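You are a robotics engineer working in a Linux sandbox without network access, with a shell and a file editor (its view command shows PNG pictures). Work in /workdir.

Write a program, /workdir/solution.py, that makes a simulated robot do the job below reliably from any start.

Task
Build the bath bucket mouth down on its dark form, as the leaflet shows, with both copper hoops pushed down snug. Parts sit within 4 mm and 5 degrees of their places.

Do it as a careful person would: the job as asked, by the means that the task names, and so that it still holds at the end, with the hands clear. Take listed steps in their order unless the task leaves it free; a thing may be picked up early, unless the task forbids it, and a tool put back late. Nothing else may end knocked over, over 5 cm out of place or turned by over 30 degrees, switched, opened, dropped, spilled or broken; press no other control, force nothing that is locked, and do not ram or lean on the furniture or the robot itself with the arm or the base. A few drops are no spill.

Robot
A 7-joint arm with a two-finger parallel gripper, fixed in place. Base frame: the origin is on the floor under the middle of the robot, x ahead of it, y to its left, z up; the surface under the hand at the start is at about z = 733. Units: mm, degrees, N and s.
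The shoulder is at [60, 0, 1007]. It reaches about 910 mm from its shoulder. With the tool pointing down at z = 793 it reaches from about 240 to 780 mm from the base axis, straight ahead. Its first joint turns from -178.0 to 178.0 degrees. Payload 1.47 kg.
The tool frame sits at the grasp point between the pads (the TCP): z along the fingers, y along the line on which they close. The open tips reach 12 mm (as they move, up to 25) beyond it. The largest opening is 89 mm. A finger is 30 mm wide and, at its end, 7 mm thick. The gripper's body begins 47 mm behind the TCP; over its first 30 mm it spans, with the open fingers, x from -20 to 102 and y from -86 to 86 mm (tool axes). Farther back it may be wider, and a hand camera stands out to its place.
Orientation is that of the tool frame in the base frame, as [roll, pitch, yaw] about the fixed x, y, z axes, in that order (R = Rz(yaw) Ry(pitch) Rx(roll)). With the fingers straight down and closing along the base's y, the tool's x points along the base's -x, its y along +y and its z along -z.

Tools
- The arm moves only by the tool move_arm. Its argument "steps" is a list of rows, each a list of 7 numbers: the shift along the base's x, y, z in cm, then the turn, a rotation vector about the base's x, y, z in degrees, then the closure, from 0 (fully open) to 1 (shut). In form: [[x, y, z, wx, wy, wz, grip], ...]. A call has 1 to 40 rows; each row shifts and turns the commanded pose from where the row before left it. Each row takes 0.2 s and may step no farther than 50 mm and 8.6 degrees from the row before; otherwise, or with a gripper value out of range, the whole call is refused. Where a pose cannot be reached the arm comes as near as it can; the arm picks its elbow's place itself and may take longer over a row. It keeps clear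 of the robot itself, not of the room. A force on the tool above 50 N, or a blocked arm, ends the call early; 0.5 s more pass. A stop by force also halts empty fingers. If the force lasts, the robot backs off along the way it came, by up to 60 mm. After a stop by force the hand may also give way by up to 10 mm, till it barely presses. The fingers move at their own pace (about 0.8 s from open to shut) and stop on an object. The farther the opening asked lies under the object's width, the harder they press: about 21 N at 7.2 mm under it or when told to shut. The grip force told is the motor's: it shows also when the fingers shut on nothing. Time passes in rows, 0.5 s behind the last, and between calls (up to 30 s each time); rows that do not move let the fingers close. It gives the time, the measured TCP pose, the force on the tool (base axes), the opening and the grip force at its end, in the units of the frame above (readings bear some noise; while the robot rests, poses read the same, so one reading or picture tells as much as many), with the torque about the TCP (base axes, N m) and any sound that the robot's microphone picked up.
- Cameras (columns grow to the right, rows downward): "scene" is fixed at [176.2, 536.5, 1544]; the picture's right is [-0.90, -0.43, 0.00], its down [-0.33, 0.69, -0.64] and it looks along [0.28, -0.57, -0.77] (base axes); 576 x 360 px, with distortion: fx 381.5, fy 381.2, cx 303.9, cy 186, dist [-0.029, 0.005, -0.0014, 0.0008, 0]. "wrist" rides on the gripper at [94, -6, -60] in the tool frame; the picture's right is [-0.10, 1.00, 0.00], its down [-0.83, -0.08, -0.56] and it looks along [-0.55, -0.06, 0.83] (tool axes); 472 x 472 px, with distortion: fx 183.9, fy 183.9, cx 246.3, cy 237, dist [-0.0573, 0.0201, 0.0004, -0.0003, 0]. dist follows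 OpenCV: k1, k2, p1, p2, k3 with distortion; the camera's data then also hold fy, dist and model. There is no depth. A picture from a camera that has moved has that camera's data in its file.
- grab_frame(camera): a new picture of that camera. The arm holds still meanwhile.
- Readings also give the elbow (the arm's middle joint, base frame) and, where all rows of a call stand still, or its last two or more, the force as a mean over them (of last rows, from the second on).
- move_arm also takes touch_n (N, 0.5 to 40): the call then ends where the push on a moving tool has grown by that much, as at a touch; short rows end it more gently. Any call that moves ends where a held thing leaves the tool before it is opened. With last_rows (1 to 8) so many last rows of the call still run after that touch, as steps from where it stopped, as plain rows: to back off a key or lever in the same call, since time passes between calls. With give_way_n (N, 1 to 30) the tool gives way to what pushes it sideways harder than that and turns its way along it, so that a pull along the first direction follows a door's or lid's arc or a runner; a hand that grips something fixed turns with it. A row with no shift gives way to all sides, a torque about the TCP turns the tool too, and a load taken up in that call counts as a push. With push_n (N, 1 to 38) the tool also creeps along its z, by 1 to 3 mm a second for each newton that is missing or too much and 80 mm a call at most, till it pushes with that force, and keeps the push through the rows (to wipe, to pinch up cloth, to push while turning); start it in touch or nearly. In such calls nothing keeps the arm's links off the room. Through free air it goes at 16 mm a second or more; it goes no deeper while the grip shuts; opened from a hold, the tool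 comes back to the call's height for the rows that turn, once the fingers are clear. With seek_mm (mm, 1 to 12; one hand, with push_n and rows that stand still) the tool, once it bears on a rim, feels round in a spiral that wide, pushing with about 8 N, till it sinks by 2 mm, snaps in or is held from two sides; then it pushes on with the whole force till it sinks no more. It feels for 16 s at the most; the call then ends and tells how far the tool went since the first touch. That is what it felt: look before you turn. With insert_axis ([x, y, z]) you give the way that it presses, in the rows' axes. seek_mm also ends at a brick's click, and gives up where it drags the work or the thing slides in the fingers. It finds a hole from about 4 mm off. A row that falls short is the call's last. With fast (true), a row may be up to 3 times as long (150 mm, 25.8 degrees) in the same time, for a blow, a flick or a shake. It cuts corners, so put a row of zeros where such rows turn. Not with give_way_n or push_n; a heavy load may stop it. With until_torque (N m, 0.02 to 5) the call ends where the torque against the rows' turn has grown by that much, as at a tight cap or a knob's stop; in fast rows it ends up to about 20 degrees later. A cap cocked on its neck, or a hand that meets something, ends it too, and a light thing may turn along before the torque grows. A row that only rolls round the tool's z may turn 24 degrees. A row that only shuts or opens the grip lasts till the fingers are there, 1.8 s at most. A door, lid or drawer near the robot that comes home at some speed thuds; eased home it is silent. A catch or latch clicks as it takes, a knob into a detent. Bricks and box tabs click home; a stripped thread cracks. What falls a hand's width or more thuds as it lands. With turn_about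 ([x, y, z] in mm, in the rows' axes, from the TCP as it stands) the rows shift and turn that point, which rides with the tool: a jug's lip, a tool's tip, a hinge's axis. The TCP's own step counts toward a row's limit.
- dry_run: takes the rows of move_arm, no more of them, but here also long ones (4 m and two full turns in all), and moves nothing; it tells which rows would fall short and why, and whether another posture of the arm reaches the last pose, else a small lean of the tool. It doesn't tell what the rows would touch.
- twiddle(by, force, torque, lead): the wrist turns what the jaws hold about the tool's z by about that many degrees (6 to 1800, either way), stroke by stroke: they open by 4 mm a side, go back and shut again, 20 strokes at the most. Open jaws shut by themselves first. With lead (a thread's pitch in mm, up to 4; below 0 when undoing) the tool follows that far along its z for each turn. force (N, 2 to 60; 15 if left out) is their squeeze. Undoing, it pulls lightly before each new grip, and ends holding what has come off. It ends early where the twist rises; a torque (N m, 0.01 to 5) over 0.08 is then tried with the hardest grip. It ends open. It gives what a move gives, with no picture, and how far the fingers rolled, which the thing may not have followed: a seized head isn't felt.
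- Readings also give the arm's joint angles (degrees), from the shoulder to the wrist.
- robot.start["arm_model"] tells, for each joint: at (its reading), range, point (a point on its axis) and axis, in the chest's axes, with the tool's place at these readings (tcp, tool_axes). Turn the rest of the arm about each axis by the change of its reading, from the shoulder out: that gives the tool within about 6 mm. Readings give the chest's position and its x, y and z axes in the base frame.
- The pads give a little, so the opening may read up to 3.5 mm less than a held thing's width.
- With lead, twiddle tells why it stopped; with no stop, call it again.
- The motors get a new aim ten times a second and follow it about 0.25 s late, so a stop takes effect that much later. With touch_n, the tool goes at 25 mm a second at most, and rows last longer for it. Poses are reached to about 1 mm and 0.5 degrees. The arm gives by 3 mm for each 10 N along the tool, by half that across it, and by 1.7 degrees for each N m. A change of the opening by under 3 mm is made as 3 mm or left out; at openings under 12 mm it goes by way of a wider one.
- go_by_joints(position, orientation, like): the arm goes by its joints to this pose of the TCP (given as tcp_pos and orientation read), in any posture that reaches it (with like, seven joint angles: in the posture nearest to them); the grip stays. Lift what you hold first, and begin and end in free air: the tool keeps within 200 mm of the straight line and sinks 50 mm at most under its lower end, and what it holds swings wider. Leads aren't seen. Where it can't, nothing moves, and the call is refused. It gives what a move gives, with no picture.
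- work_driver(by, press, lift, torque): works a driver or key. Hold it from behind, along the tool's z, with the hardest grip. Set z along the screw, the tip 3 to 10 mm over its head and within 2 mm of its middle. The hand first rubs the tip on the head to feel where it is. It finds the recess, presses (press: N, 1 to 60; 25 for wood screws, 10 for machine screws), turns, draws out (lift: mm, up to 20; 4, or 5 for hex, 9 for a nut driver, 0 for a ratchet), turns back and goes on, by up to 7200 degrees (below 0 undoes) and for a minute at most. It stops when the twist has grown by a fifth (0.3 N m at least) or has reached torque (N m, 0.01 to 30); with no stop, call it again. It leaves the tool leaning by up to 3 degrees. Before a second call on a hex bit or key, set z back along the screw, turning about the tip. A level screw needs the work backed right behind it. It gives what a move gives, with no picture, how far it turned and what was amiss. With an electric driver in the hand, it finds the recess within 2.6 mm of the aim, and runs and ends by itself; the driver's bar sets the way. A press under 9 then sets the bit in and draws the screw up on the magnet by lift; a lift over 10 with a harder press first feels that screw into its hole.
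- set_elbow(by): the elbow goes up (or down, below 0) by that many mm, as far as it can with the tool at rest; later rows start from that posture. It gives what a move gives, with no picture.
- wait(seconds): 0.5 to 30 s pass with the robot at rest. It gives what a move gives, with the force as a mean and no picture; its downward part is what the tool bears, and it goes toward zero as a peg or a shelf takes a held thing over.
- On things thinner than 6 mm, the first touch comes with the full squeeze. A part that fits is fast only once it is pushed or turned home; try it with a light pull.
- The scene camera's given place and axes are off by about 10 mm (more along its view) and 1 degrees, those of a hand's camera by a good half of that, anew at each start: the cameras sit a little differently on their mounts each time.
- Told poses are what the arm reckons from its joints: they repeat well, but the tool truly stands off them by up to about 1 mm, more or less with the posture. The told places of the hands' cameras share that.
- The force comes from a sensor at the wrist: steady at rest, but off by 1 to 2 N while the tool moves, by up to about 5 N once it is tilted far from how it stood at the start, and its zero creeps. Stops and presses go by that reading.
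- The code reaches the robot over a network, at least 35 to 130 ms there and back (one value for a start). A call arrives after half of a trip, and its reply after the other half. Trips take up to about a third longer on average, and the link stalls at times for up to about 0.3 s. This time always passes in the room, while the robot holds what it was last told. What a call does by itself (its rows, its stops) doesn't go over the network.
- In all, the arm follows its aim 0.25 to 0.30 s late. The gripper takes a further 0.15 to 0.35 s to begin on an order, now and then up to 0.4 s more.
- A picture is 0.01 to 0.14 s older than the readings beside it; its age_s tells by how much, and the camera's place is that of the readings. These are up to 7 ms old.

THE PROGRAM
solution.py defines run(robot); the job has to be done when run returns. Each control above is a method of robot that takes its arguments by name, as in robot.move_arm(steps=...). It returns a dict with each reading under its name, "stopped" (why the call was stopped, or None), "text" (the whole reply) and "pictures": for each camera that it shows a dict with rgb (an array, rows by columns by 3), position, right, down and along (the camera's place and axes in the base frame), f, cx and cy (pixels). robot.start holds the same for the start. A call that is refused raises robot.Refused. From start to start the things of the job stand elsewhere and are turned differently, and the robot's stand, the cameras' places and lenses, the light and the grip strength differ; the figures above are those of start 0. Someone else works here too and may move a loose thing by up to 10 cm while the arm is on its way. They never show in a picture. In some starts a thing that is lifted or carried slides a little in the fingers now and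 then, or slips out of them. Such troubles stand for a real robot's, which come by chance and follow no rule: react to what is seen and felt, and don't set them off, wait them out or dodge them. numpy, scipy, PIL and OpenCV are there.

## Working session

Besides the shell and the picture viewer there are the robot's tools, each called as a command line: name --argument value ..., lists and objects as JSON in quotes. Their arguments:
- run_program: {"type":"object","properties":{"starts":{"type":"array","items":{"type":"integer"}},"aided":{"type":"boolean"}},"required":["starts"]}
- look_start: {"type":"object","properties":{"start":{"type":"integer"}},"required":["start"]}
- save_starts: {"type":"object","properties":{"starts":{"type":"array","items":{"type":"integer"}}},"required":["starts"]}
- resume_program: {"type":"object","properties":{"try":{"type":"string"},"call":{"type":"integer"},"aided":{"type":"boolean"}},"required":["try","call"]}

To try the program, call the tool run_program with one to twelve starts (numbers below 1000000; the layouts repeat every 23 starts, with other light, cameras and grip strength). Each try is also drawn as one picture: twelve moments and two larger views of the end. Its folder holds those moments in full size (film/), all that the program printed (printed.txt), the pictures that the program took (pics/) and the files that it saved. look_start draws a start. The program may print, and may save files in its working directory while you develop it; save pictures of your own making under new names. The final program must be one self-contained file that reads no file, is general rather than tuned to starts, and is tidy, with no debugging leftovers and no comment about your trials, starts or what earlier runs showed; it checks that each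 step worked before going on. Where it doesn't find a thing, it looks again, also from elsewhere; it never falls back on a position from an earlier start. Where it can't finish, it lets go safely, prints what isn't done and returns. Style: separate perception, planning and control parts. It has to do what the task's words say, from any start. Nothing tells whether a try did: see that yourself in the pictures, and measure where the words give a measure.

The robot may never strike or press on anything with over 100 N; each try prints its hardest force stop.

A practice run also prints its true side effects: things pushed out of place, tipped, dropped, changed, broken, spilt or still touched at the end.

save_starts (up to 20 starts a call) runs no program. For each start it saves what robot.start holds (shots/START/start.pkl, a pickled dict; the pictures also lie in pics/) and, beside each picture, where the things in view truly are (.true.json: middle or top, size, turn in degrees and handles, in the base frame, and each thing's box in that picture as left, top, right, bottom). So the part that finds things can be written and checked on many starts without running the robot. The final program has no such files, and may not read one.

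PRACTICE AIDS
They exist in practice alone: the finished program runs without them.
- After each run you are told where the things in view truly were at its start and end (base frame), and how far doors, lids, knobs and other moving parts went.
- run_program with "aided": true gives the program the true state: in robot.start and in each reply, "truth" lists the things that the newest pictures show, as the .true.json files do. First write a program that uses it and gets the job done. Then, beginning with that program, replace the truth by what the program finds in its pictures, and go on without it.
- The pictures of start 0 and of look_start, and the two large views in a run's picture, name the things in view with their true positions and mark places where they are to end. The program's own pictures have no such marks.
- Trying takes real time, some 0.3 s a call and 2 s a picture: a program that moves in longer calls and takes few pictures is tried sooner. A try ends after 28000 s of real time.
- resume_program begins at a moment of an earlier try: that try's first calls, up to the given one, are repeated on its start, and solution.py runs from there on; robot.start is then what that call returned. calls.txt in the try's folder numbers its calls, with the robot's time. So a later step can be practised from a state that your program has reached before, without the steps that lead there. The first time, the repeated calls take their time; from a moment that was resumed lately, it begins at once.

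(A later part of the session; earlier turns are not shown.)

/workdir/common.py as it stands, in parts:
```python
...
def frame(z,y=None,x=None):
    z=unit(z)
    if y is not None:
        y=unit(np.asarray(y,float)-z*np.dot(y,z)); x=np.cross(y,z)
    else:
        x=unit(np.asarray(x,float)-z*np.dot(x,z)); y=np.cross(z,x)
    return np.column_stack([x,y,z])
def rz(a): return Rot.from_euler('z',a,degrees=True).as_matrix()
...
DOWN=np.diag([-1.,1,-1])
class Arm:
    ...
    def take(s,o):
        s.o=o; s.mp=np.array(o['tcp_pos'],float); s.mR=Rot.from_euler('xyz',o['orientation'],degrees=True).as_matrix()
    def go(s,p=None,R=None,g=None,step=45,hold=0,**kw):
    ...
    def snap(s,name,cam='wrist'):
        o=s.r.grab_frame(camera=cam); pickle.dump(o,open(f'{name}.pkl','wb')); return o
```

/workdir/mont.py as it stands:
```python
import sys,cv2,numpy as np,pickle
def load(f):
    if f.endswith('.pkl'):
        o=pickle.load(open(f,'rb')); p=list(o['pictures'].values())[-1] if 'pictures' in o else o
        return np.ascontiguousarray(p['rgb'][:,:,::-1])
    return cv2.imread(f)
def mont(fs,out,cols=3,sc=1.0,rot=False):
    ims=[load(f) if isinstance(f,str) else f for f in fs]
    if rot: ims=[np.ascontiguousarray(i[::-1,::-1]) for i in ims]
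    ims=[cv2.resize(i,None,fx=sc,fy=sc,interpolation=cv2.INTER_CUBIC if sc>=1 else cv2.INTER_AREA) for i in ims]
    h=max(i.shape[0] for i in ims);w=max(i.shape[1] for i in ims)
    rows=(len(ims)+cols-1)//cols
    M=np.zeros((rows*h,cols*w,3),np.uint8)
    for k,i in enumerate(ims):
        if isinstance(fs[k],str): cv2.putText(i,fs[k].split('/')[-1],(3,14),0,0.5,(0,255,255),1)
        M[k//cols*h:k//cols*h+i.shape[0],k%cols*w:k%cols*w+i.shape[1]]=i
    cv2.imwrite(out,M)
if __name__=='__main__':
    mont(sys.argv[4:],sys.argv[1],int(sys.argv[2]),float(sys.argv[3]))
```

View /workdir/v/a.png

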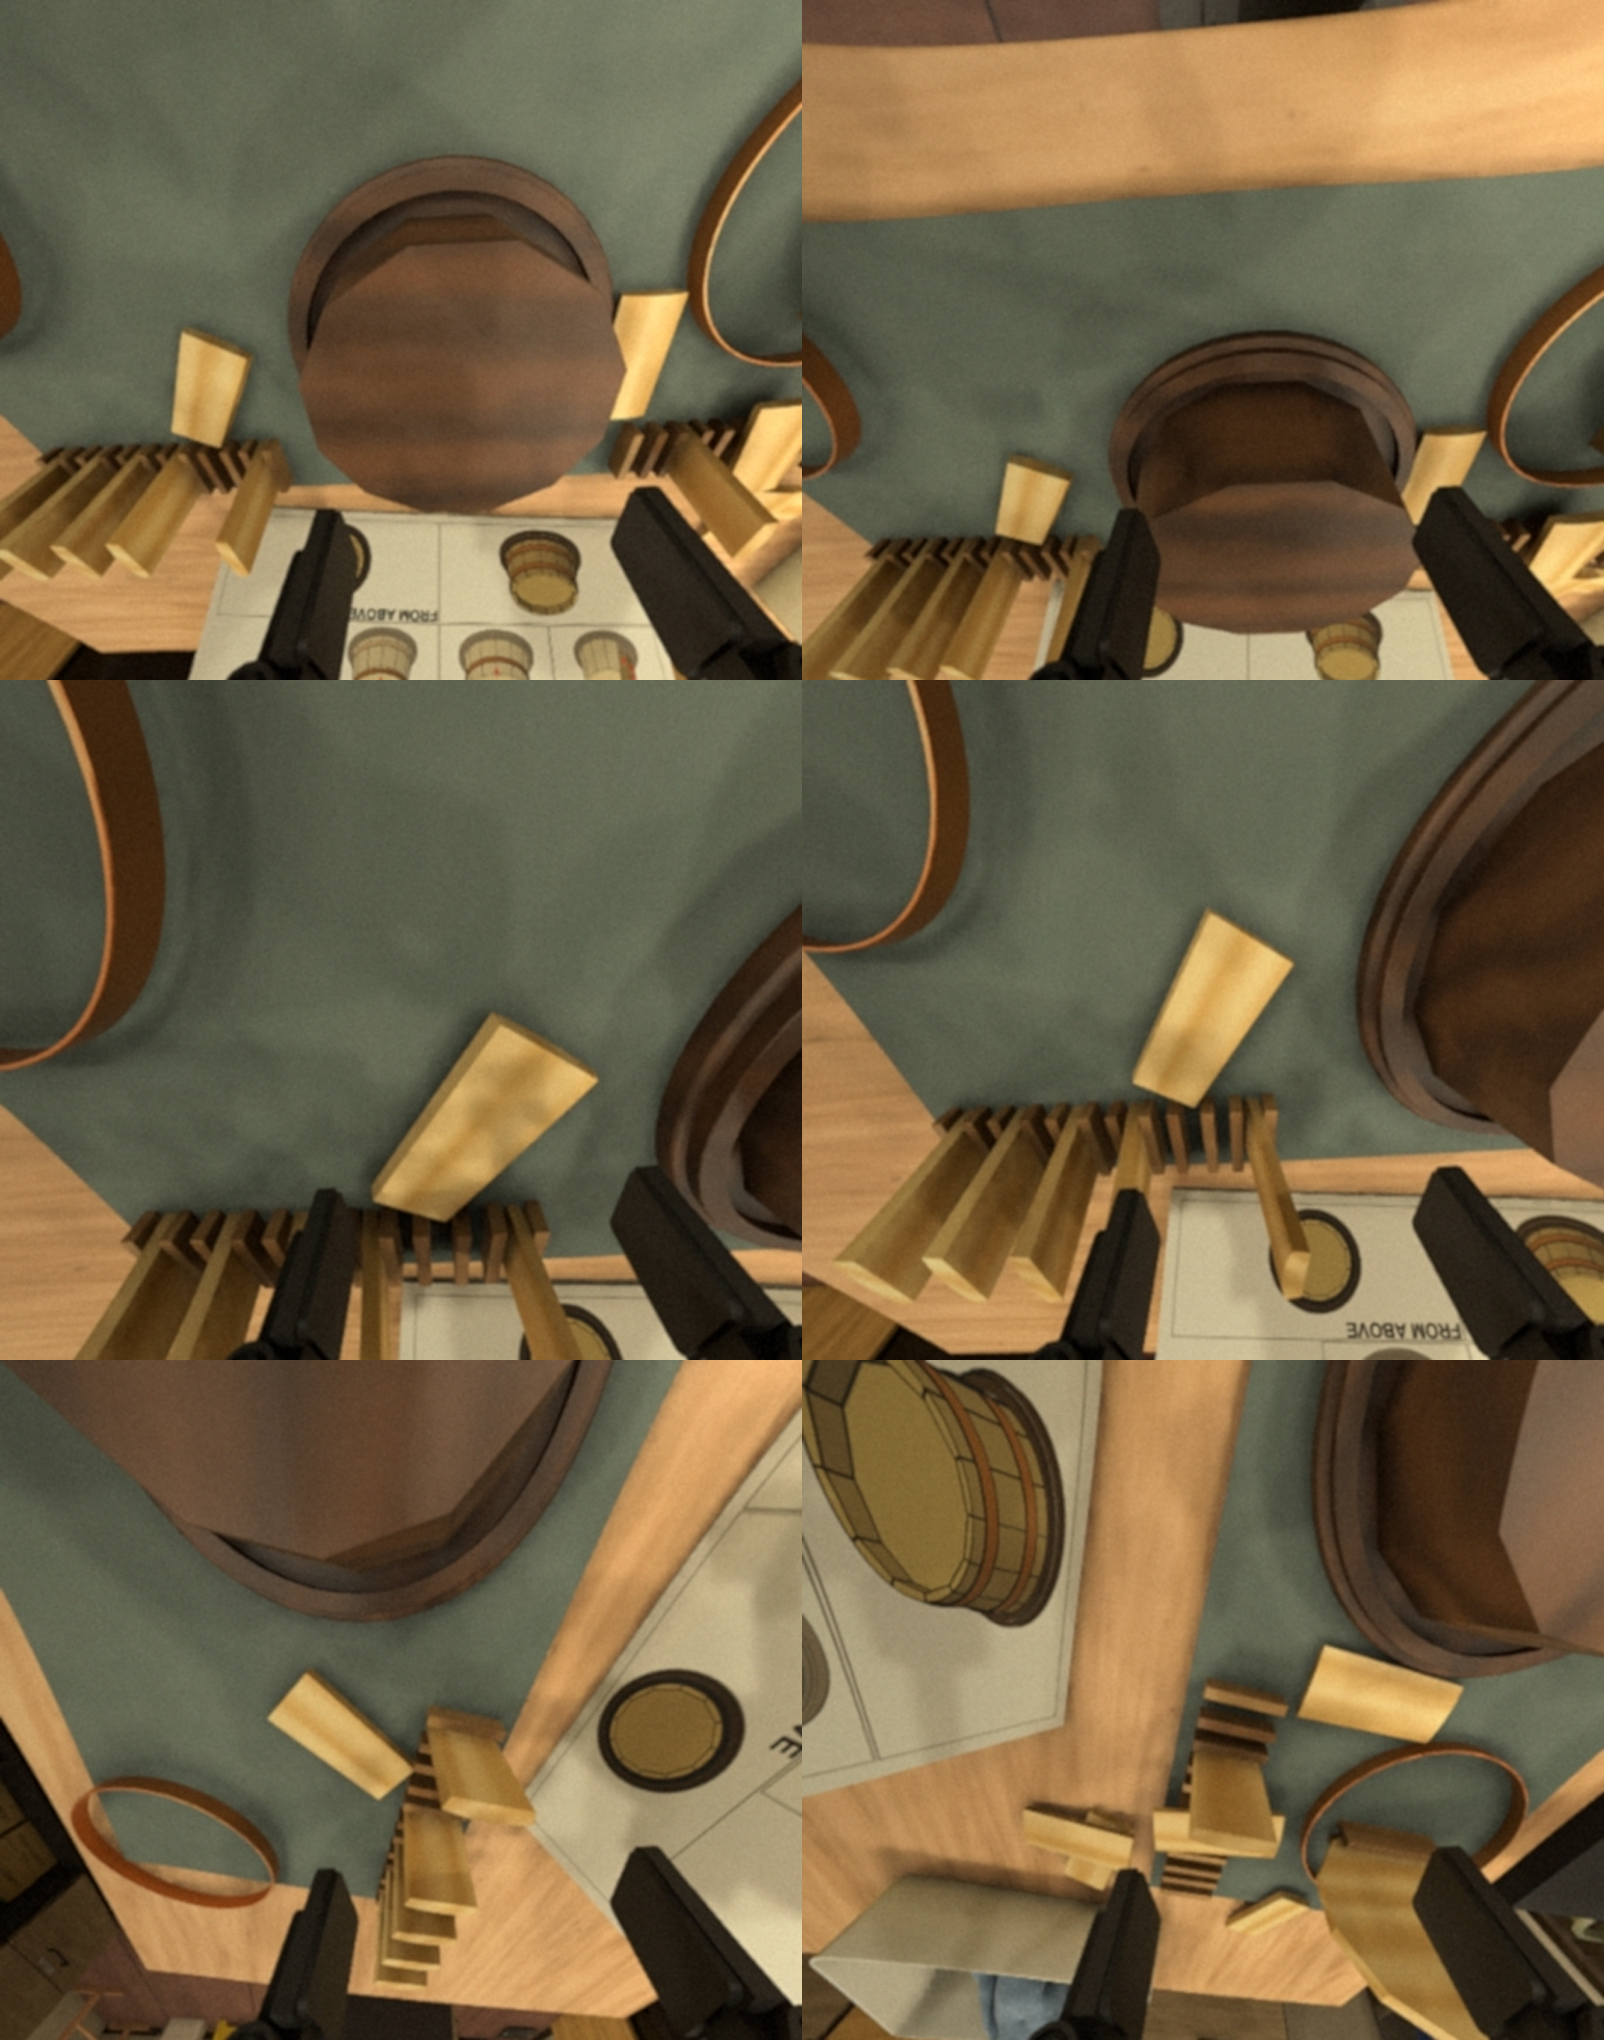

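```bash
cd /workdir; cat > truth.py <<'EOF'
import json,os,numpy as np
def truth(i):
    i%=23; out=[]
    for j in (i,i+23):
        for c in ('scene','wrist'):
            f=f'/workdir/shots/{j}/pics/000_{c}.true.json'
            if os.path.exists(f):
                for x in json.load(open(f))['things']:
                    if not any(y['name']==x['name'] and np.linalg.norm(np.subtract(x['centre'],y['centre']))<5 for y in out): out.append(x)
    return out
if __name__=='__main__':
  for i in range(23):
    t=truth(i); f=[x for x in t if x['name']=='bucket form']
    if not f: print(i,'no form'); continue
    f=f[0]; a=np.radians(f['yaw']+90); R=np.array([[np.cos(a),np.sin(a)],[-np.sin(a),np.cos(a)]]); s=f['size'][0]/225
    def loc(x): return tuple(int(round(v)) for v in [*(R@(np.array(x['centre'][:2])-f['centre'][:2])/s),(x['centre'][2]-f['foot_top_z'][0])])
    print(i,'s=%.3f'%s,f['centre'][:2],f['yaw']+90,'bot',[loc(x)[:2] for x in t if 'bottom' in x['name']], set(x['name'] for x in t)-{'bucket form','bucket stave','bucket bottom','small copper hoop','large copper hoop'})
    print('    up',[(*loc(x)[:2],int((x['yaw']-f['yaw']-90+180)%360-180)) for x in t if 'stave' in x['name'] and x['tilt']==2])
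    print('    other',[(*loc(x),int((x['yaw']-f['yaw']-90+180)%360-180),x['tilt'],int(np.diff(x['foot_top_z'])[0])) for x in t if 'stave' in x['name'] and x['tilt']!=2])
EOF
python3 truth.py | sed 's/, /,/g'
```

```text
0 s=0.987 [423.0,-126.0] -2.0 bot [(-56,263)] set()
    up [(106,199,89),(103,-163,-90),(103,-239,-90),(103,-277,-90),(102,-315,-90),(102,-353,-90)]
    other [(18,137,5,0,85,27),(202,349,-3,131,95,33),(98,267,24,-171,85,28),(216,327,5,-40,92,24),(8,407,3,-64,88,24),(25,-193,5,173,95,29)]
1 s=1.009 [503.0,-7.0] -5.0 bot [(-56,263)] set()
    up [(105,161,90),(95,199,90),(106,276,90),(104,-162,-90),(103,-201,-90),(103,-277,-90),(102,-315,-90),(103,-353,-90)]
    other [(198,312,-3,70,95,29),(5,341,19,21,71,55),(70,412,1,-118,100,41),(-17,-170,5,-153,95,30)]
2 s=1.013 [479.0,-48.0] 4.0 bot [(-59,261)] set()
    up [(103,201,90),(103,238,90),(102,277,90),(107,-238,-90),(107,-276,-90),(108,-314,-90),(108,-352,-90)]
    other [(188,295,-3,145,95,30),(102,314,51,90,3,102),(60,382,16,146,73,66),(-26,-189,5,61,95,30),(-120,-176,5,-70,95,30)]
3 s=0.969 [462.0,-78.0] 1.0 bot [(-55,262)] set()
    up [(106,160,90),(107,198,90),(107,275,90),(108,313,90),(103,-163,-90),(104,-201,-90),(103,-239,-90),(104,-277,-90),(103,-316,-90),(102,-354,-90)]
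    other [(202,316,-3,134,95,29),(156,414,-3,-164,95,29)]
4 s=1.040 [389.0,387.0] 39.0 bot [(-57,263)] set()
    up [(105,201,90),(105,239,90),(104,277,90),(106,-161,-90),(106,-199,-90),(106,-314,-90),(106,-352,-90)]
    other [(105,163,52,89,1,105),(206,333,-3,175,85,28),(17,452,-3,-51,85,28),(96,-237,52,-89,3,105),(94,-275,52,-90,3,105)]
5 s=0.991 [379.0,383.0] 46.0 bot [(-66,242)] set()
    up [(104,200,90),(104,238,90),(103,314,90),(106,-200,-90),(106,-237,-90),(106,-275,-90),(107,-314,-90)]
    other [(134,155,50,7,3,100),(182,304,-3,-49,95,29),(81,376,22,90,54,74),(19,-165,5,-175,95,29),(107,-353,50,-90,0,99)]
6 s=0.978 [470.0,-97.0] -6.0 bot [(-58,262)] set()
    up [(90,201,91),(103,239,90),(104,277,90),(104,315,90),(105,-162,-90),(105,-200,-90),(105,-276,-90),(105,-314,-90)]
    other [(174,309,-3,68,95,29),(-43,406,1,-71,92,30),(14,-200,12,-43,79,40),(32,-149,6,157,95,33)]
7 s=0.987 [338.0,411.0] 50.0 bot [(-57,262)] set()
    up [(105,200,90),(105,239,90),(105,315,90),(105,-199,-90),(105,-237,-90),(105,-314,-90)]
    other [(186,284,1,-123,90,20),(184,352,1,-122,90,21),(52,422,-3,-147,95,30),(123,-137,49,25,7,100),(120,-275,50,-90,3,99),(-78,-171,5,10,95,29)]
8 s=1.049 [458.0,-28.0] -4.0 bot [(-59,262)] set()
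    up [(103,162,90),(115,200,89),(103,277,90),(106,-161,-90),(106,-199,-90),(106,-237,-90),(106,-275,-90),(107,-352,-90)]
    other [(178,320,1,-148,100,40),(182,252,1,122,90,23),(120,351,26,54,85,29),(93,-313,53,-90,3,105)]
9 s=0.973 [441.0,-80.0] 4.0 bot [(-58,263)] set()
    up [(105,201,90),(105,239,90),(105,277,90),(104,315,90),(105,-200,-90),(106,-238,-90),(106,-276,-90),(106,-314,-90),(106,-352,-90)]
    other [(177,296,-3,49,95,28),(-4,420,1,-115,98,39),(16,-169,5,0,85,27)]
10 s=1.036 [404.0,368.0] 38.0 bot [(-60,262)] set()
    up [(102,163,90),(103,201,90),(103,240,90),(102,354,90),(106,-161,-90),(106,-200,-90),(106,-237,-90),(107,-276,-90),(107,-314,-90),(107,-352,-90)]
    other [(156,217,3,22,84,41),(202,282,-3,118,85,29)]
11 s=1.040 [464.0,57.0] 1.0 bot [(-59,263)] set()
    up [(104,201,90),(102,354,90),(106,-161,-90),(106,-199,-90),(106,-237,-90),(107,-276,-90),(107,-313,-90),(107,-352,-90)]
    other [(198,331,-3,-178,95,31),(-96,176,6,156,95,31),(231,257,-3,-171,85,29),(-9,138,12,96,86,41)]
12 s=1.031 [415.0,352.0] 45.0 bot [(-57,263)] set()
    up [(105,161,90),(105,200,90),(105,238,90),(106,314,90),(106,352,90),(105,-163,-90),(104,-200,-90),(104,-239,-90),(104,-277,-90),(104,-315,-90),(104,-353,-90)]
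    other [(179,313,0,-136,92,30)]
13 s=1.004 [410.0,348.0] 48.0 bot [(-55,262)] set()
    up [(106,199,90),(107,313,90),(104,-163,-90),(103,-201,-90),(102,-239,-90),(103,-277,-90),(103,-315,-90),(102,-353,-90)]
    other [(15,141,5,9,85,27),(205,228,-3,124,85,28),(205,313,-3,135,95,28),(59,404,3,-109,102,42)]
14 s=0.991 [450.0,-85.0] -1.0 bot [(-55,261)] set()
    up [(106,160,90),(114,199,89),(107,313,90),(107,351,90),(105,-163,-90),(104,-277,-90),(103,-315,-90),(103,-353,-90)]
    other [(196,276,-4,143,95,29),(102,261,24,178,85,27),(104,-202,49,-90,0,99),(10,-292,16,8,73,49)]
15 s=0.978 [462.0,-87.0] -5.0 bot [(-45,261)] set()
    up [(102,239,90),(93,276,90),(102,353,90),(105,-161,-90),(106,-199,-90),(107,-238,-90),(107,-276,-90),(108,-314,-90)]
    other [(104,164,49,90,0,97),(177,200,-4,82,85,27),(202,310,-4,-61,95,29),(89,-354,49,-88,0,97)]
16 s=1.027 [376.0,390.0] 46.0 bot [(-57,263)] set()
    up [(105,201,90),(105,239,90),(105,276,90),(105,-162,-90),(105,-200,-90),(105,-239,-90),(105,-315,-90),(105,-354,-90)]
    other [(192,327,1,164,100,39),(220,268,-4,-166,85,28),(84,349,25,122,85,28),(35,-225,5,119,95,30)]
17 s=0.969 [349.0,404.0] 48.0 bot [(-58,262)] set()
    up [(104,201,90),(105,239,90),(104,277,90),(104,315,90),(105,-161,-90),(105,-200,-90),(105,-237,-90),(105,-276,-90),(105,-314,-90),(106,-352,-90)]
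    other [(198,310,-3,125,95,28),(160,397,0,-102,95,39)]
18 no form
19 s=1.049 [477.0,-59.0] 4.0 bot [(-60,241)] set()
    up [(104,200,90),(104,238,90),(66,359,146),(106,-199,-90),(106,-238,-90),(106,-275,-90),(106,-313,-90),(106,-351,-90)]
    other [(95,162,52,90,3,106),(124,300,53,90,5,106),(191,272,-4,-51,95,31),(-69,-139,5,128,95,31)]
20 s=1.013 [493.0,81.0] 6.0 bot [(-53,280)] set()
    up [(106,161,90),(106,198,90),(107,275,90),(107,312,90),(103,-239,-90),(102,-315,-90),(102,-353,-90)]
    other [(202,256,-3,-171,95,30),(225,395,-3,171,85,28),(119,-173,51,90,3,102),(-55,-156,6,-43,95,30),(73,-122,6,-130,85,28)]
21 no form
22 s=1.036 [434.0,293.0] 44.0 bot [(-56,262)] set()
    up [(106,161,90),(106,200,91),(107,276,90),(105,-163,-90),(105,-200,-90),(104,-239,-90),(105,-277,-90),(104,-315,-90),(104,-353,-90)]
    other [(-47,139,6,36,95,31),(176,286,0,-143,92,30),(92,420,46,-174,30,117)]
```

```bash
cd /workdir; python3 - <<'EOF'
import pickle,numpy as np
from scipy.spatial.transform import Rotation as Rot
np.set_printoptions(precision=2,suppress=True,linewidth=200)
for i in list(range(0,12))+[18,21,23,46]:
    s=pickle.load(open(f'shots/{i}/start.pkl','rb'));w=s['pictures']['wrist'];c=s['pictures']['scene']
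    R=Rot.from_euler('xyz',s['orientation'],degrees=True).as_matrix()
    print(i,s['tcp_pos'],s['orientation'],s['joint angles'],s['chest position'][2],'|',R.T@(w['position']-s['tcp_pos']),R.T@w['along'],w['f'],w['rgb'].shape[:2],'|',c['position'],c['f'],c['rgb'].shape[:2])
EOF
cat > exp.py <<'EOF'
def run(robot):
    a=Arm(robot)
    def pr(t,o): print(t,o['time_s'],o['tcp_pos'],o['orientation'],o['joint angles'],o['elbow'],o['stopped'])
    pr('a',a.go([435,0,1054]))
    for k in range(1,7): pr(-20*k,a.go(R=rz(-20*k)@DOWN))
    print(a.o['text'])
    d=robot.dry_run(steps=[[0,0,0,0,0,-90,0],[0,0,0,0,0,-90,0],[60,0,0,0,0,0,0]]); print(d)
    o=robot.go_by_joints(position=[435,0,1054],orientation=[180,0,0],like=[0,0,0,117,0,77,0]); a.take(o); a.p=np.array([435.,0,1054]); a.R=rz(180)@DOWN; print(o['text'])
    for k in range(1,5): pr(180+45*k,a.go(R=rz(180+45*k)@DOWN))
    for k in range(1,5): pr(360-45*k,a.go(R=rz(360-45*k)@DOWN))
    S=robot.start['pictures']['scene']
    c=S['position']+S['along']*330
    z=-S['right']
    for k,(ang,g) in enumerate([(0,0),(0,0.35),(0,0.7),(0,1),(90,1),(90,0),(180,0)]):
        x=Rot.from_rotvec(z*ang,degrees=True).apply(S['along'])
        R=frame(z,x=x); p=c+z*110
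        if k==0:
            o=robot.go_by_joints(position=list(p),orientation=list(Rot.from_matrix(R).as_euler('xyz',degrees=True))); a.p=p;a.R=R
        o=a.go(p,R,g,hold=5); pr(k,o); print(o['finger_gap'])
        a.snap(f'g{k}','scene'); a.snap(f'gw{k}'); pickle.dump(o,open(f'gp{k}.pkl','wb'))
EOF
cat common.py exp.py > solution.py
```

```text
0 [435.4, -158.0, 1054.6] [-180.0, 0.0, -180.0] [-44.6, -14.9, 19.1, 117.1, 4.9, 77.1, 152.8] 1007.0 | [ 92.9  -6.3 -60.4] [-0.55 -0.06  0.83] 183.9 (472, 472) | [ 176.2  536.5 1544. ] 381.5 (360, 576)
1 [425.8, 263.5, 1071.7] [-180.0, 0.0, 180.0] [35.3, -5.5, 0.4, 105.8, 0.0, 79.7, -144.3] 1006.9 | [ 84.1  -2.1 -59.4] [-0.58  0.06  0.81] 196.8 (472, 472) | [  77.3  641.  1472.8] 366.1 (360, 576)
2 [533.9, -17.3, 1026.6] [179.9, 0.2, -179.8] [-106.6, -50.5, 73.8, 104.5, 48.1, 92.7, 141.8] 1007.0 | [ 91.39  -0.37 -60.82] [-0.54  0.05  0.84] 176.5 (472, 472) | [  333.8 -1155.   1593.3] 468.5 (360, 576)
3 [385.1, -256.8, 1111.0] [-180.0, 0.1, -179.9] [-36.3, -12.0, -1.8, 106.0, -0.3, 85.8, 141.9] 1006.9 | [ 84.7   -4.15 -62.85] [-0.56  0.01  0.83] 176.2 (472, 472) | [ 104.  1218.9 1935.6] 459.8 (360, 576)
4 [99.5, 370.4, 1081.0] [-180.0, 0.0, 180.0] [83.6, -20.5, 0.3, 118.7, 0.1, 81.8, -96.2] 1007.3 | [ 90.2  -3.5 -58.1] [-0.47 -0.07  0.88] 212.2 (472, 472) | [-898.8  989.9 1942.5] 455.2 (360, 576)
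5 [200.5, 413.7, 1088.0] [179.9, 0.1, -179.8] [70.5, -8.1, 0.7, 106.0, 0.0, 82.0, -109.0] 1006.9 | [ 82.39   3.59 -56.44] [-0.53  0.06  0.84] 199.6 (472, 472) | [-421.9  530.2 1374.1] 469.0 (360, 576)
6 [393.7, 73.7, 1061.0] [-179.9, 0.0, 179.9] [83.7, -48.2, -47.1, 124.4, -33.2, 92.4, -133.5] 1006.9 | [ 86.2   -1.65 -59.9 ] [-0.59 -0.02  0.81] 213.9 (472, 472) | [ -42.7  544.3 1384.8] 407.0 (360, 576)
7 [232.2, 321.2, 1078.7] [-180.0, 0.0, -180.0] [62.1, -22.1, -0.2, 120.4, -0.1, 81.7, -118.1] 1007.2 | [ 87.4   0.5 -59.4] [-0.47  0.02  0.88] 180.4 (472, 472) | [ 712.1 -157.7 1559.1] 340.4 (360, 576)
8 [456.7, 263.1, 1098.4] [-180.0, 0.1, 179.9] [33.6, -0.2, 0.0, 95.7, 0.0, 84.4, -146.3] 1007.0 | [ 86.49  -3.55 -58.95] [-0.47  0.03  0.88] 217.7 (472, 472) | [  25.1  590.8 1522.2] 329.0 (360, 576)
9 [346.5, -360.3, 1029.1] [-180.0, 0.0, 180.0] [-49.8, -3.6, -1.6, 110.7, -0.1, 72.9, 128.6] 1007.0 | [ 91.1   2.6 -59.6] [-0.46  0.06  0.89] 237.9 (472, 472) | [  45.4  429.3 1617.7] 346.9 (360, 576)
10 [299.2, 412.8, 1103.5] [180.0, 0.0, 180.0] [59.7, 0.1, 0.2, 94.3, 0.0, 85.5, -120.1] 1007.0 | [ 88.2   5.8 -61.7] [-0.44  0.01  0.9 ] 179.5 (472, 472) | [ 542.8 -169.4 1622.3] 322.9 (360, 576)
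11 [424.6, 127.9, 1023.0] [179.8, 0.0, 179.8] [91.1, -38.2, -55.8, 124.0, -31.0, 81.2, -132.6] 1007.0 | [ 92.49  -2.81 -61.31] [-0.53  0.06  0.85] 205.3 (472, 472) | [-446.9  707.2 1560.9] 469.0 (360, 576)
18 [-20.3, 370.7, 1043.7] [180.0, 0.0, -180.0] [101.3, -19.4, 0.8, 123.8, 0.3, 75.6, -78.1] 1006.9 | [ 90.6   3.7 -62. ] [-0.52  0.01  0.86] 228.8 (472, 472) | [-211.3  571.9 1628.8] 320.6 (360, 576)
21 [80.4, 490.3, 1111.7] [180.0, 0.0, -179.9] [85.7, 3.4, 2.0, 89.2, -0.1, 87.5, -92.3] 1007.0 | [ 91.01  -4.84 -58.8 ] [-0.55 -0.04  0.84] 184.3 (472, 472) | [ 451.  -394.7 1363.2] 410.1 (360, 576)
23 [428.5, 32.8, 1068.8] [-180.0, 0.0, 179.9] [80.5, -44.1, -51.7, 118.9, -33.1, 91.8, -142.8] 1006.9 | [ 92.1    1.74 -58.5 ] [-0.51  0.02  0.86] 210.1 (472, 472) | [  87.5  449.2 1592.8] 377.7 (360, 576)
46 [415.9, 171.6, 1066.2] [180.0, 0.0, -180.0] [69.7, -21.2, -36.5, 117.2, -12.6, 80.3, -142.7] 1007.0 | [ 89.    1.6 -62.1] [-0.58 -0.04  0.81] 233.3 (472, 472) | [-127.8 -569.4 1570.8] 346.1 (360, 576)
```

run_program --starts '[0]' --aided true

```text
start 0: the program ran to its end; ended at 51 s after 39 calls; force stops 0; side effects: none; picture: runs/004_start0/film.png
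truly, at the start (base frame, mm): bucket bottom middle [377.0, 135.0, 817.0], turned 178.0 degrees; bucket stave middle [445.0, 8.0, 746.0], turned -2.0 degrees; bucket stave middle [534.0, 67.0, 790.0], turned 87.0 degrees; bucket stave middle [634.0, 211.0, 738.0], turned 129.0 degrees; bucket stave middle [529.0, 134.0, 765.0], turned -173.0 degrees; bucket stave middle [647.0, 189.0, 746.0], turned -42.0 degrees; bucket stave middle [445.0, 275.0, 744.0], turned -66.0 degrees; bucket stave middle [519.0, -290.0, 790.0], turned -92.0 degrees; bucket stave middle [441.0, -317.0, 746.0], turned 171.0 degrees; bucket stave middle [516.0, -365.0, 790.0], turned -92.0 degrees; bucket stave middle [515.0, -403.0, 790.0], turned -92.0 degrees; bucket stave middle [513.0, -440.0, 790.0], turned -92.0 degrees; bucket stave middle [511.0, -478.0, 790.0], turned -92.0 degrees; large copper hoop middle [360.0, 122.0, 749.0], turned 155.0 degrees; small copper hoop middle [296.0, -471.0, 747.0], turned -144.0 degrees; bucket form middle [423.0, -126.0, 783.0], turned -92.0 degrees
truly, at the end (base frame, mm): bucket bottom middle [377.0, 135.0, 817.0], turned 178.0 degrees; bucket stave middle [534.0, 67.0, 790.0], turned 87.0 degrees; bucket stave middle [634.0, 211.0, 738.0], turned 129.0 degrees; bucket stave middle [529.0, 134.0, 765.0], turned -173.0 degrees; bucket stave middle [647.0, 189.0, 746.0], turned -42.0 degrees; bucket stave middle [445.0, 275.0, 744.0], turned -66.0 degrees; bucket stave middle [519.0, -290.0, 790.0], turned -92.0 degrees; bucket stave middle [441.0, -317.0, 746.0], turned 171.0 degrees; bucket stave middle [516.0, -365.0, 790.0], turned -92.0 degrees; bucket stave middle [515.0, -403.0, 790.0], turned -92.0 degrees; bucket stave middle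 [513.0, -440.0, 790.0], turned -92.0 degrees; bucket stave middle [511.0, -478.0, 790.0], turned -92.0 degrees; large copper hoop middle [360.0, 122.0, 749.0], turned 155.0 degrees; small copper hoop middle [296.0, -471.0, 747.0], turned -144.0 degrees
, 747.0], 'size': [181.0, 181.0, 15.0], 'yaw': -144.0, 'tilt': 5, 'foot_top_z': [731.0, 764.0]}, {'name': 'bucket form', 'centre': [423.0, -126.0, 783.0], 'size': [222.0, 222.0, 84.0], 'yaw': -92.0, 'tilt': 0, 'foot_top_z': [741.0, 825.0]}], 'pictures': {}}
time_s: 13.3
tcp_pos: [435.0, 0.5, 1053.7]
orientation: [-179.9, 0.0, 0.1]
force: [0.2, 0.0, 0.1]
torque: [0.01, 0.03, 0.0]
finger_gap: 88.9
grip_force: 0.0
joint angles: [0.4, -20.3, -0.3, 122.9, 0.0, 77.3, 0.0]
elbow: [8.1, -1.1, 1299.8]
chest position: [-0.0, 0.1, 1007.0]
chest axes: [[1.0, 0.0, 0.0], [0.0, 1.0, 0.0], [0.0, 0.0, 1.0]]
225 15.1 [434.6, 0.2, 1053.7] [-179.8, 0.0, 45.2] [7.1, -20.3, -6.0, 122.8, -2.0, 77.5, -43.2] [8.1, -12.1, 1300.0] None
270 16.9 [434.8, 0.0, 1053.8] [-179.8, 0.0, 90.2] [13.9, -20.6, -11.6, 122.7, -4.1, 77.7, -86.3] [9.0, -23.1, 1299.0] None
315 18.7 [435.0, 0.2, 1053.8] [-179.9, -0.1, 135.0] [20.9, -21.3, -17.4, 122.7, -6.4, 77.9, -129.0] [10.1, -36.0, 1298.0] None
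360 20.5 [434.3, -0.3, 1054.4] [-179.9, -0.1, -179.8] [28.3, -22.4, -23.3, 122.6, -9.0, 78.4, -171.8] [11.0, -49.9, 1296.1] None
315 22.3 [434.9, 0.2, 1054.3] [-179.9, -0.1, 134.9] [20.7, -21.2, -17.2, 122.6, -6.3, 78.0, -129.0] [9.9, -36.1, 1297.9] None
270 24.1 [434.7, -0.6, 1054.3] [180.0, -0.1, 89.8] [13.5, -20.8, -11.4, 122.8, -4.0, 77.6, -86.1] [8.2, -23.0, 1299.0] None
225 25.9 [435.0, 0.2, 1054.5] [179.9, -0.1, 44.8] [6.6, -20.5, -5.4, 122.9, -1.9, 77.4, -42.9] [7.0, -10.8, 1300.1] None
180 27.7 [435.2, -0.3, 1054.7] [179.9, -0.2, -0.2] [-0.3, -20.4, 0.2, 122.9, 0.0, 77.3, 0.1] [7.1, -0.0, 1300.0] None
0 32.4 [366.1, 394.0, 1289.7] [-89.7, 50.5, -64.1] [44.9, -30.8, 11.9, 128.7, -99.1, 29.7, -112.2] [-22.9, -67.1, 1284.8] None
88.9
1 34.8 [366.1, 394.0, 1289.7] [-89.7, 50.5, -64.1] [44.9, -30.8, 11.9, 128.7, -99.1, 29.7, -112.2] [-22.9, -67.1, 1284.8] None
58.0
2 37.3 [366.2, 394.0, 1289.7] [-89.7, 50.5, -64.1] [44.9, -30.8, 11.9, 128.7, -99.1, 29.7, -112.2] [-22.9, -67.1, 1284.8] None
26.8
3 39.8 [366.1, 394.0, 1289.7] [-89.7, 50.5, -64.1] [44.9, -30.8, 11.9, 128.7, -99.1, 29.7, -112.2] [-22.9, -67.1, 1284.8] None
0.0
4 43.9 [366.5, 394.2, 1289.7] [90.0, 39.8, 115.6] [50.5, -30.3, 8.2, 128.7, -99.7, 32.4, -23.5] [-11.1, -75.0, 1285.9] None
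0.0
5 46.9 [366.5, 394.2, 1289.6] [90.0, 39.8, 115.6] [50.5, -30.3, 8.2, 128.7, -99.7, 32.4, -23.5] [-11.1, -75.0, 1285.9] None
88.9
6 51.0 [366.6, 394.1, 1290.3] [90.1, -50.4, 115.5] [55.8, -30.0, 4.5, 128.8, -100.6, 34.7, 65.9] [-0.1, -80.9, 1287.0] None
88.9
```

```bash
cd /workdir; cut -c1-900 runs/004_start0/printed.txt | head -22; cat > gm.py <<'EOF'
import pickle,numpy as np,cv2
from mont import mont
from scipy.spatial.transform import Rotation as Rot
def proj(p,X):
    d=np.asarray(X)-p['position']; z=d@p['along']; x=d@p['right']/z; y=d@p['down']/z
    k1,k2,p1,p2,k3=p['dist']; r=x*x+y*y; g=1+k1*r+k2*r*r+k3*r**3
    return np.stack([p['f']*(x*g+2*p1*x*y+p2*(r+2*x*x))+p['cx'],p['fy']*(y*g+p1*(r+2*y*y)+2*p2*x*y)+p['cy']],-1)
if __name__=='__main__':
  ims=[]
  for k in [0,1,2,3,4,5]:
    p=pickle.load(open(f'runs/004_start0/g{k}.pkl','rb'))['pictures']['scene']; o=pickle.load(open(f'runs/004_start0/gp{k}.pkl','rb'))
    R=Rot.from_euler('xyz',o['orientation'],degrees=True).as_matrix()
    zz,tt=np.meshgrid(np.arange(40,-260,-0.35),np.arange(-105,105,0.35)+(30 if k>3 else 0))
    ax=1 if k<4 else 0
    X=o['tcp_pos']+zz[...,None]*R[:,2]+tt[...,None]*R[:,ax]
    uv=proj(p,X).astype(np.float32); im=cv2.remap(p['rgb'][:,:,::-1],uv[...,0],uv[...,1],cv2.INTER_CUBIC)
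    im=(255*(im/255.)**0.6).astype(np.uint8)
    for z in range(40,-260,-20):
        for t in range(-100,140,20):
            c=(int((40-z)/.35),int((t-tt[0,0])/.35)); cv2.circle(im,c,3 if z%100==0 and t==0 else 1,(0,255,0),-1)
    ims.append(im)
  mont(ims,'v/a.png',2,1)
EOF
python3 gm.py
```

```text
a 2.2 [435.1, -1.0, 1053.6] [-180.0, 0.0, -180.0] [-36.3, -23.8, 29.6, 122.6, 11.8, 78.7, 168.8] [14.0, 65.9, 1293.0] None
-20 4.1 [435.0, 0.0, 1054.1] [179.9, 0.0, 159.9] [-65.0, -35.5, 48.9, 121.4, 26.2, 84.4, 175.4] [35.9, 145.0, 1265.8] None
-40 5.3 [434.5, -0.3, 1053.9] [-180.0, 0.2, 139.9] [-92.0, -61.4, 54.5, 118.5, 47.1, 102.5, 175.3] [110.7, 241.0, 1174.0] None
-60 6.5 [434.9, 0.3, 1053.9] [180.0, 0.2, 120.1] [-122.4, -93.3, 39.3, 114.0, 67.6, 136.7, 175.3] [245.8, 231.0, 1031.1] None
-80 7.5 [434.5, 0.1, 1053.9] [-180.0, 0.0, 111.9] [-140.5, -104.0, 24.8, 111.9, 75.7, 155.1, 175.5] [302.1, 170.9, 981.9] None
-100 8.3 [434.5, 0.1, 1053.9] [179.9, -0.1, 112.0] [-140.5, -103.9, 24.9, 111.9, 75.7, 155.1, 175.4] [302.1, 170.9, 983.0] None
-120 9.1 [434.5, 0.1, 1053.9] [179.9, -0.1, 112.0] [-140.5, -104.0, 24.9, 111.9, 75.7, 155.1, 175.4] [302.1, 170.9, 983.0] None
time_s: 9.1
tcp_pos: [434.5, 0.1, 1053.9]
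orientation: [179.9, -0.1, 112.0]
force: [0.1, 0.0, 0.3]
torque: [0.0, 0.01, -0.01]
finger_gap: 88.9
grip_force: 0.0
joint angles: [-140.5, -104.0, 24.9, 111.9, 75.7, 155.1, 175.4]
elbow: [302.1, 170.9, 983.0]
out of reach, approached as far as the arm can: row 1 (row 1: the arm would meet the robot's body; short by 0.0 mm and 7.0 degrees)
joints allow a turn about the tool's z of: [0.0, -360.0]
chest position: [-0.0, 0.1, 1007.0]
chest axes: [[1.0, 0.0, 0.0], [0.0, 1.0, 0.0], [0.0, 0.0, 1.0]]
{'stopped': None, 'text': "would fall short: row 1, 2, 3 (row 1: the arm would meet the robot's body; short by 0.0 mm and 90.0 degrees; no clear posture reaches the last pose from here)", 'would fall short': "row 1, 2, 3 (row 1: the arm would meet the robot's body; short by 0.0 mm and 90.0 degrees; no clear posture reaches the last pose from here)", 'truth': [{'name': 'bucket bottom', 'centre': [377.0, 135.0, 817.0], 'size': [152.0, 152.0, 9.0], 'yaw': 178.0, 'tilt': 90, 'foot_top_z': [741.0, 893.0]}, {'name': 'bucket stave', 'centre': [445.0, 8.0, 746.0], 'size': [19.0, 48.0, 99.0], 'yaw': -2.0, 'tilt': 85, 'foot_top_z': [733.0, 760.0]}, {'name': 'bucket stave', 'centre': [534.0, 67.0, 790.0], 'size': [19.0, 48.0, 99.0], 'yaw': 87.0, 'tilt': 2, 'foot_top_z': [741.0, 840.0]}, {'name': 'bucket stave', 'centre': [634.0, 211.0, 738.0], 'size': [19.0, 48.0, 99.0], 'yaw': 129.0, 'tilt': 95, '
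time_s: 13.3
```

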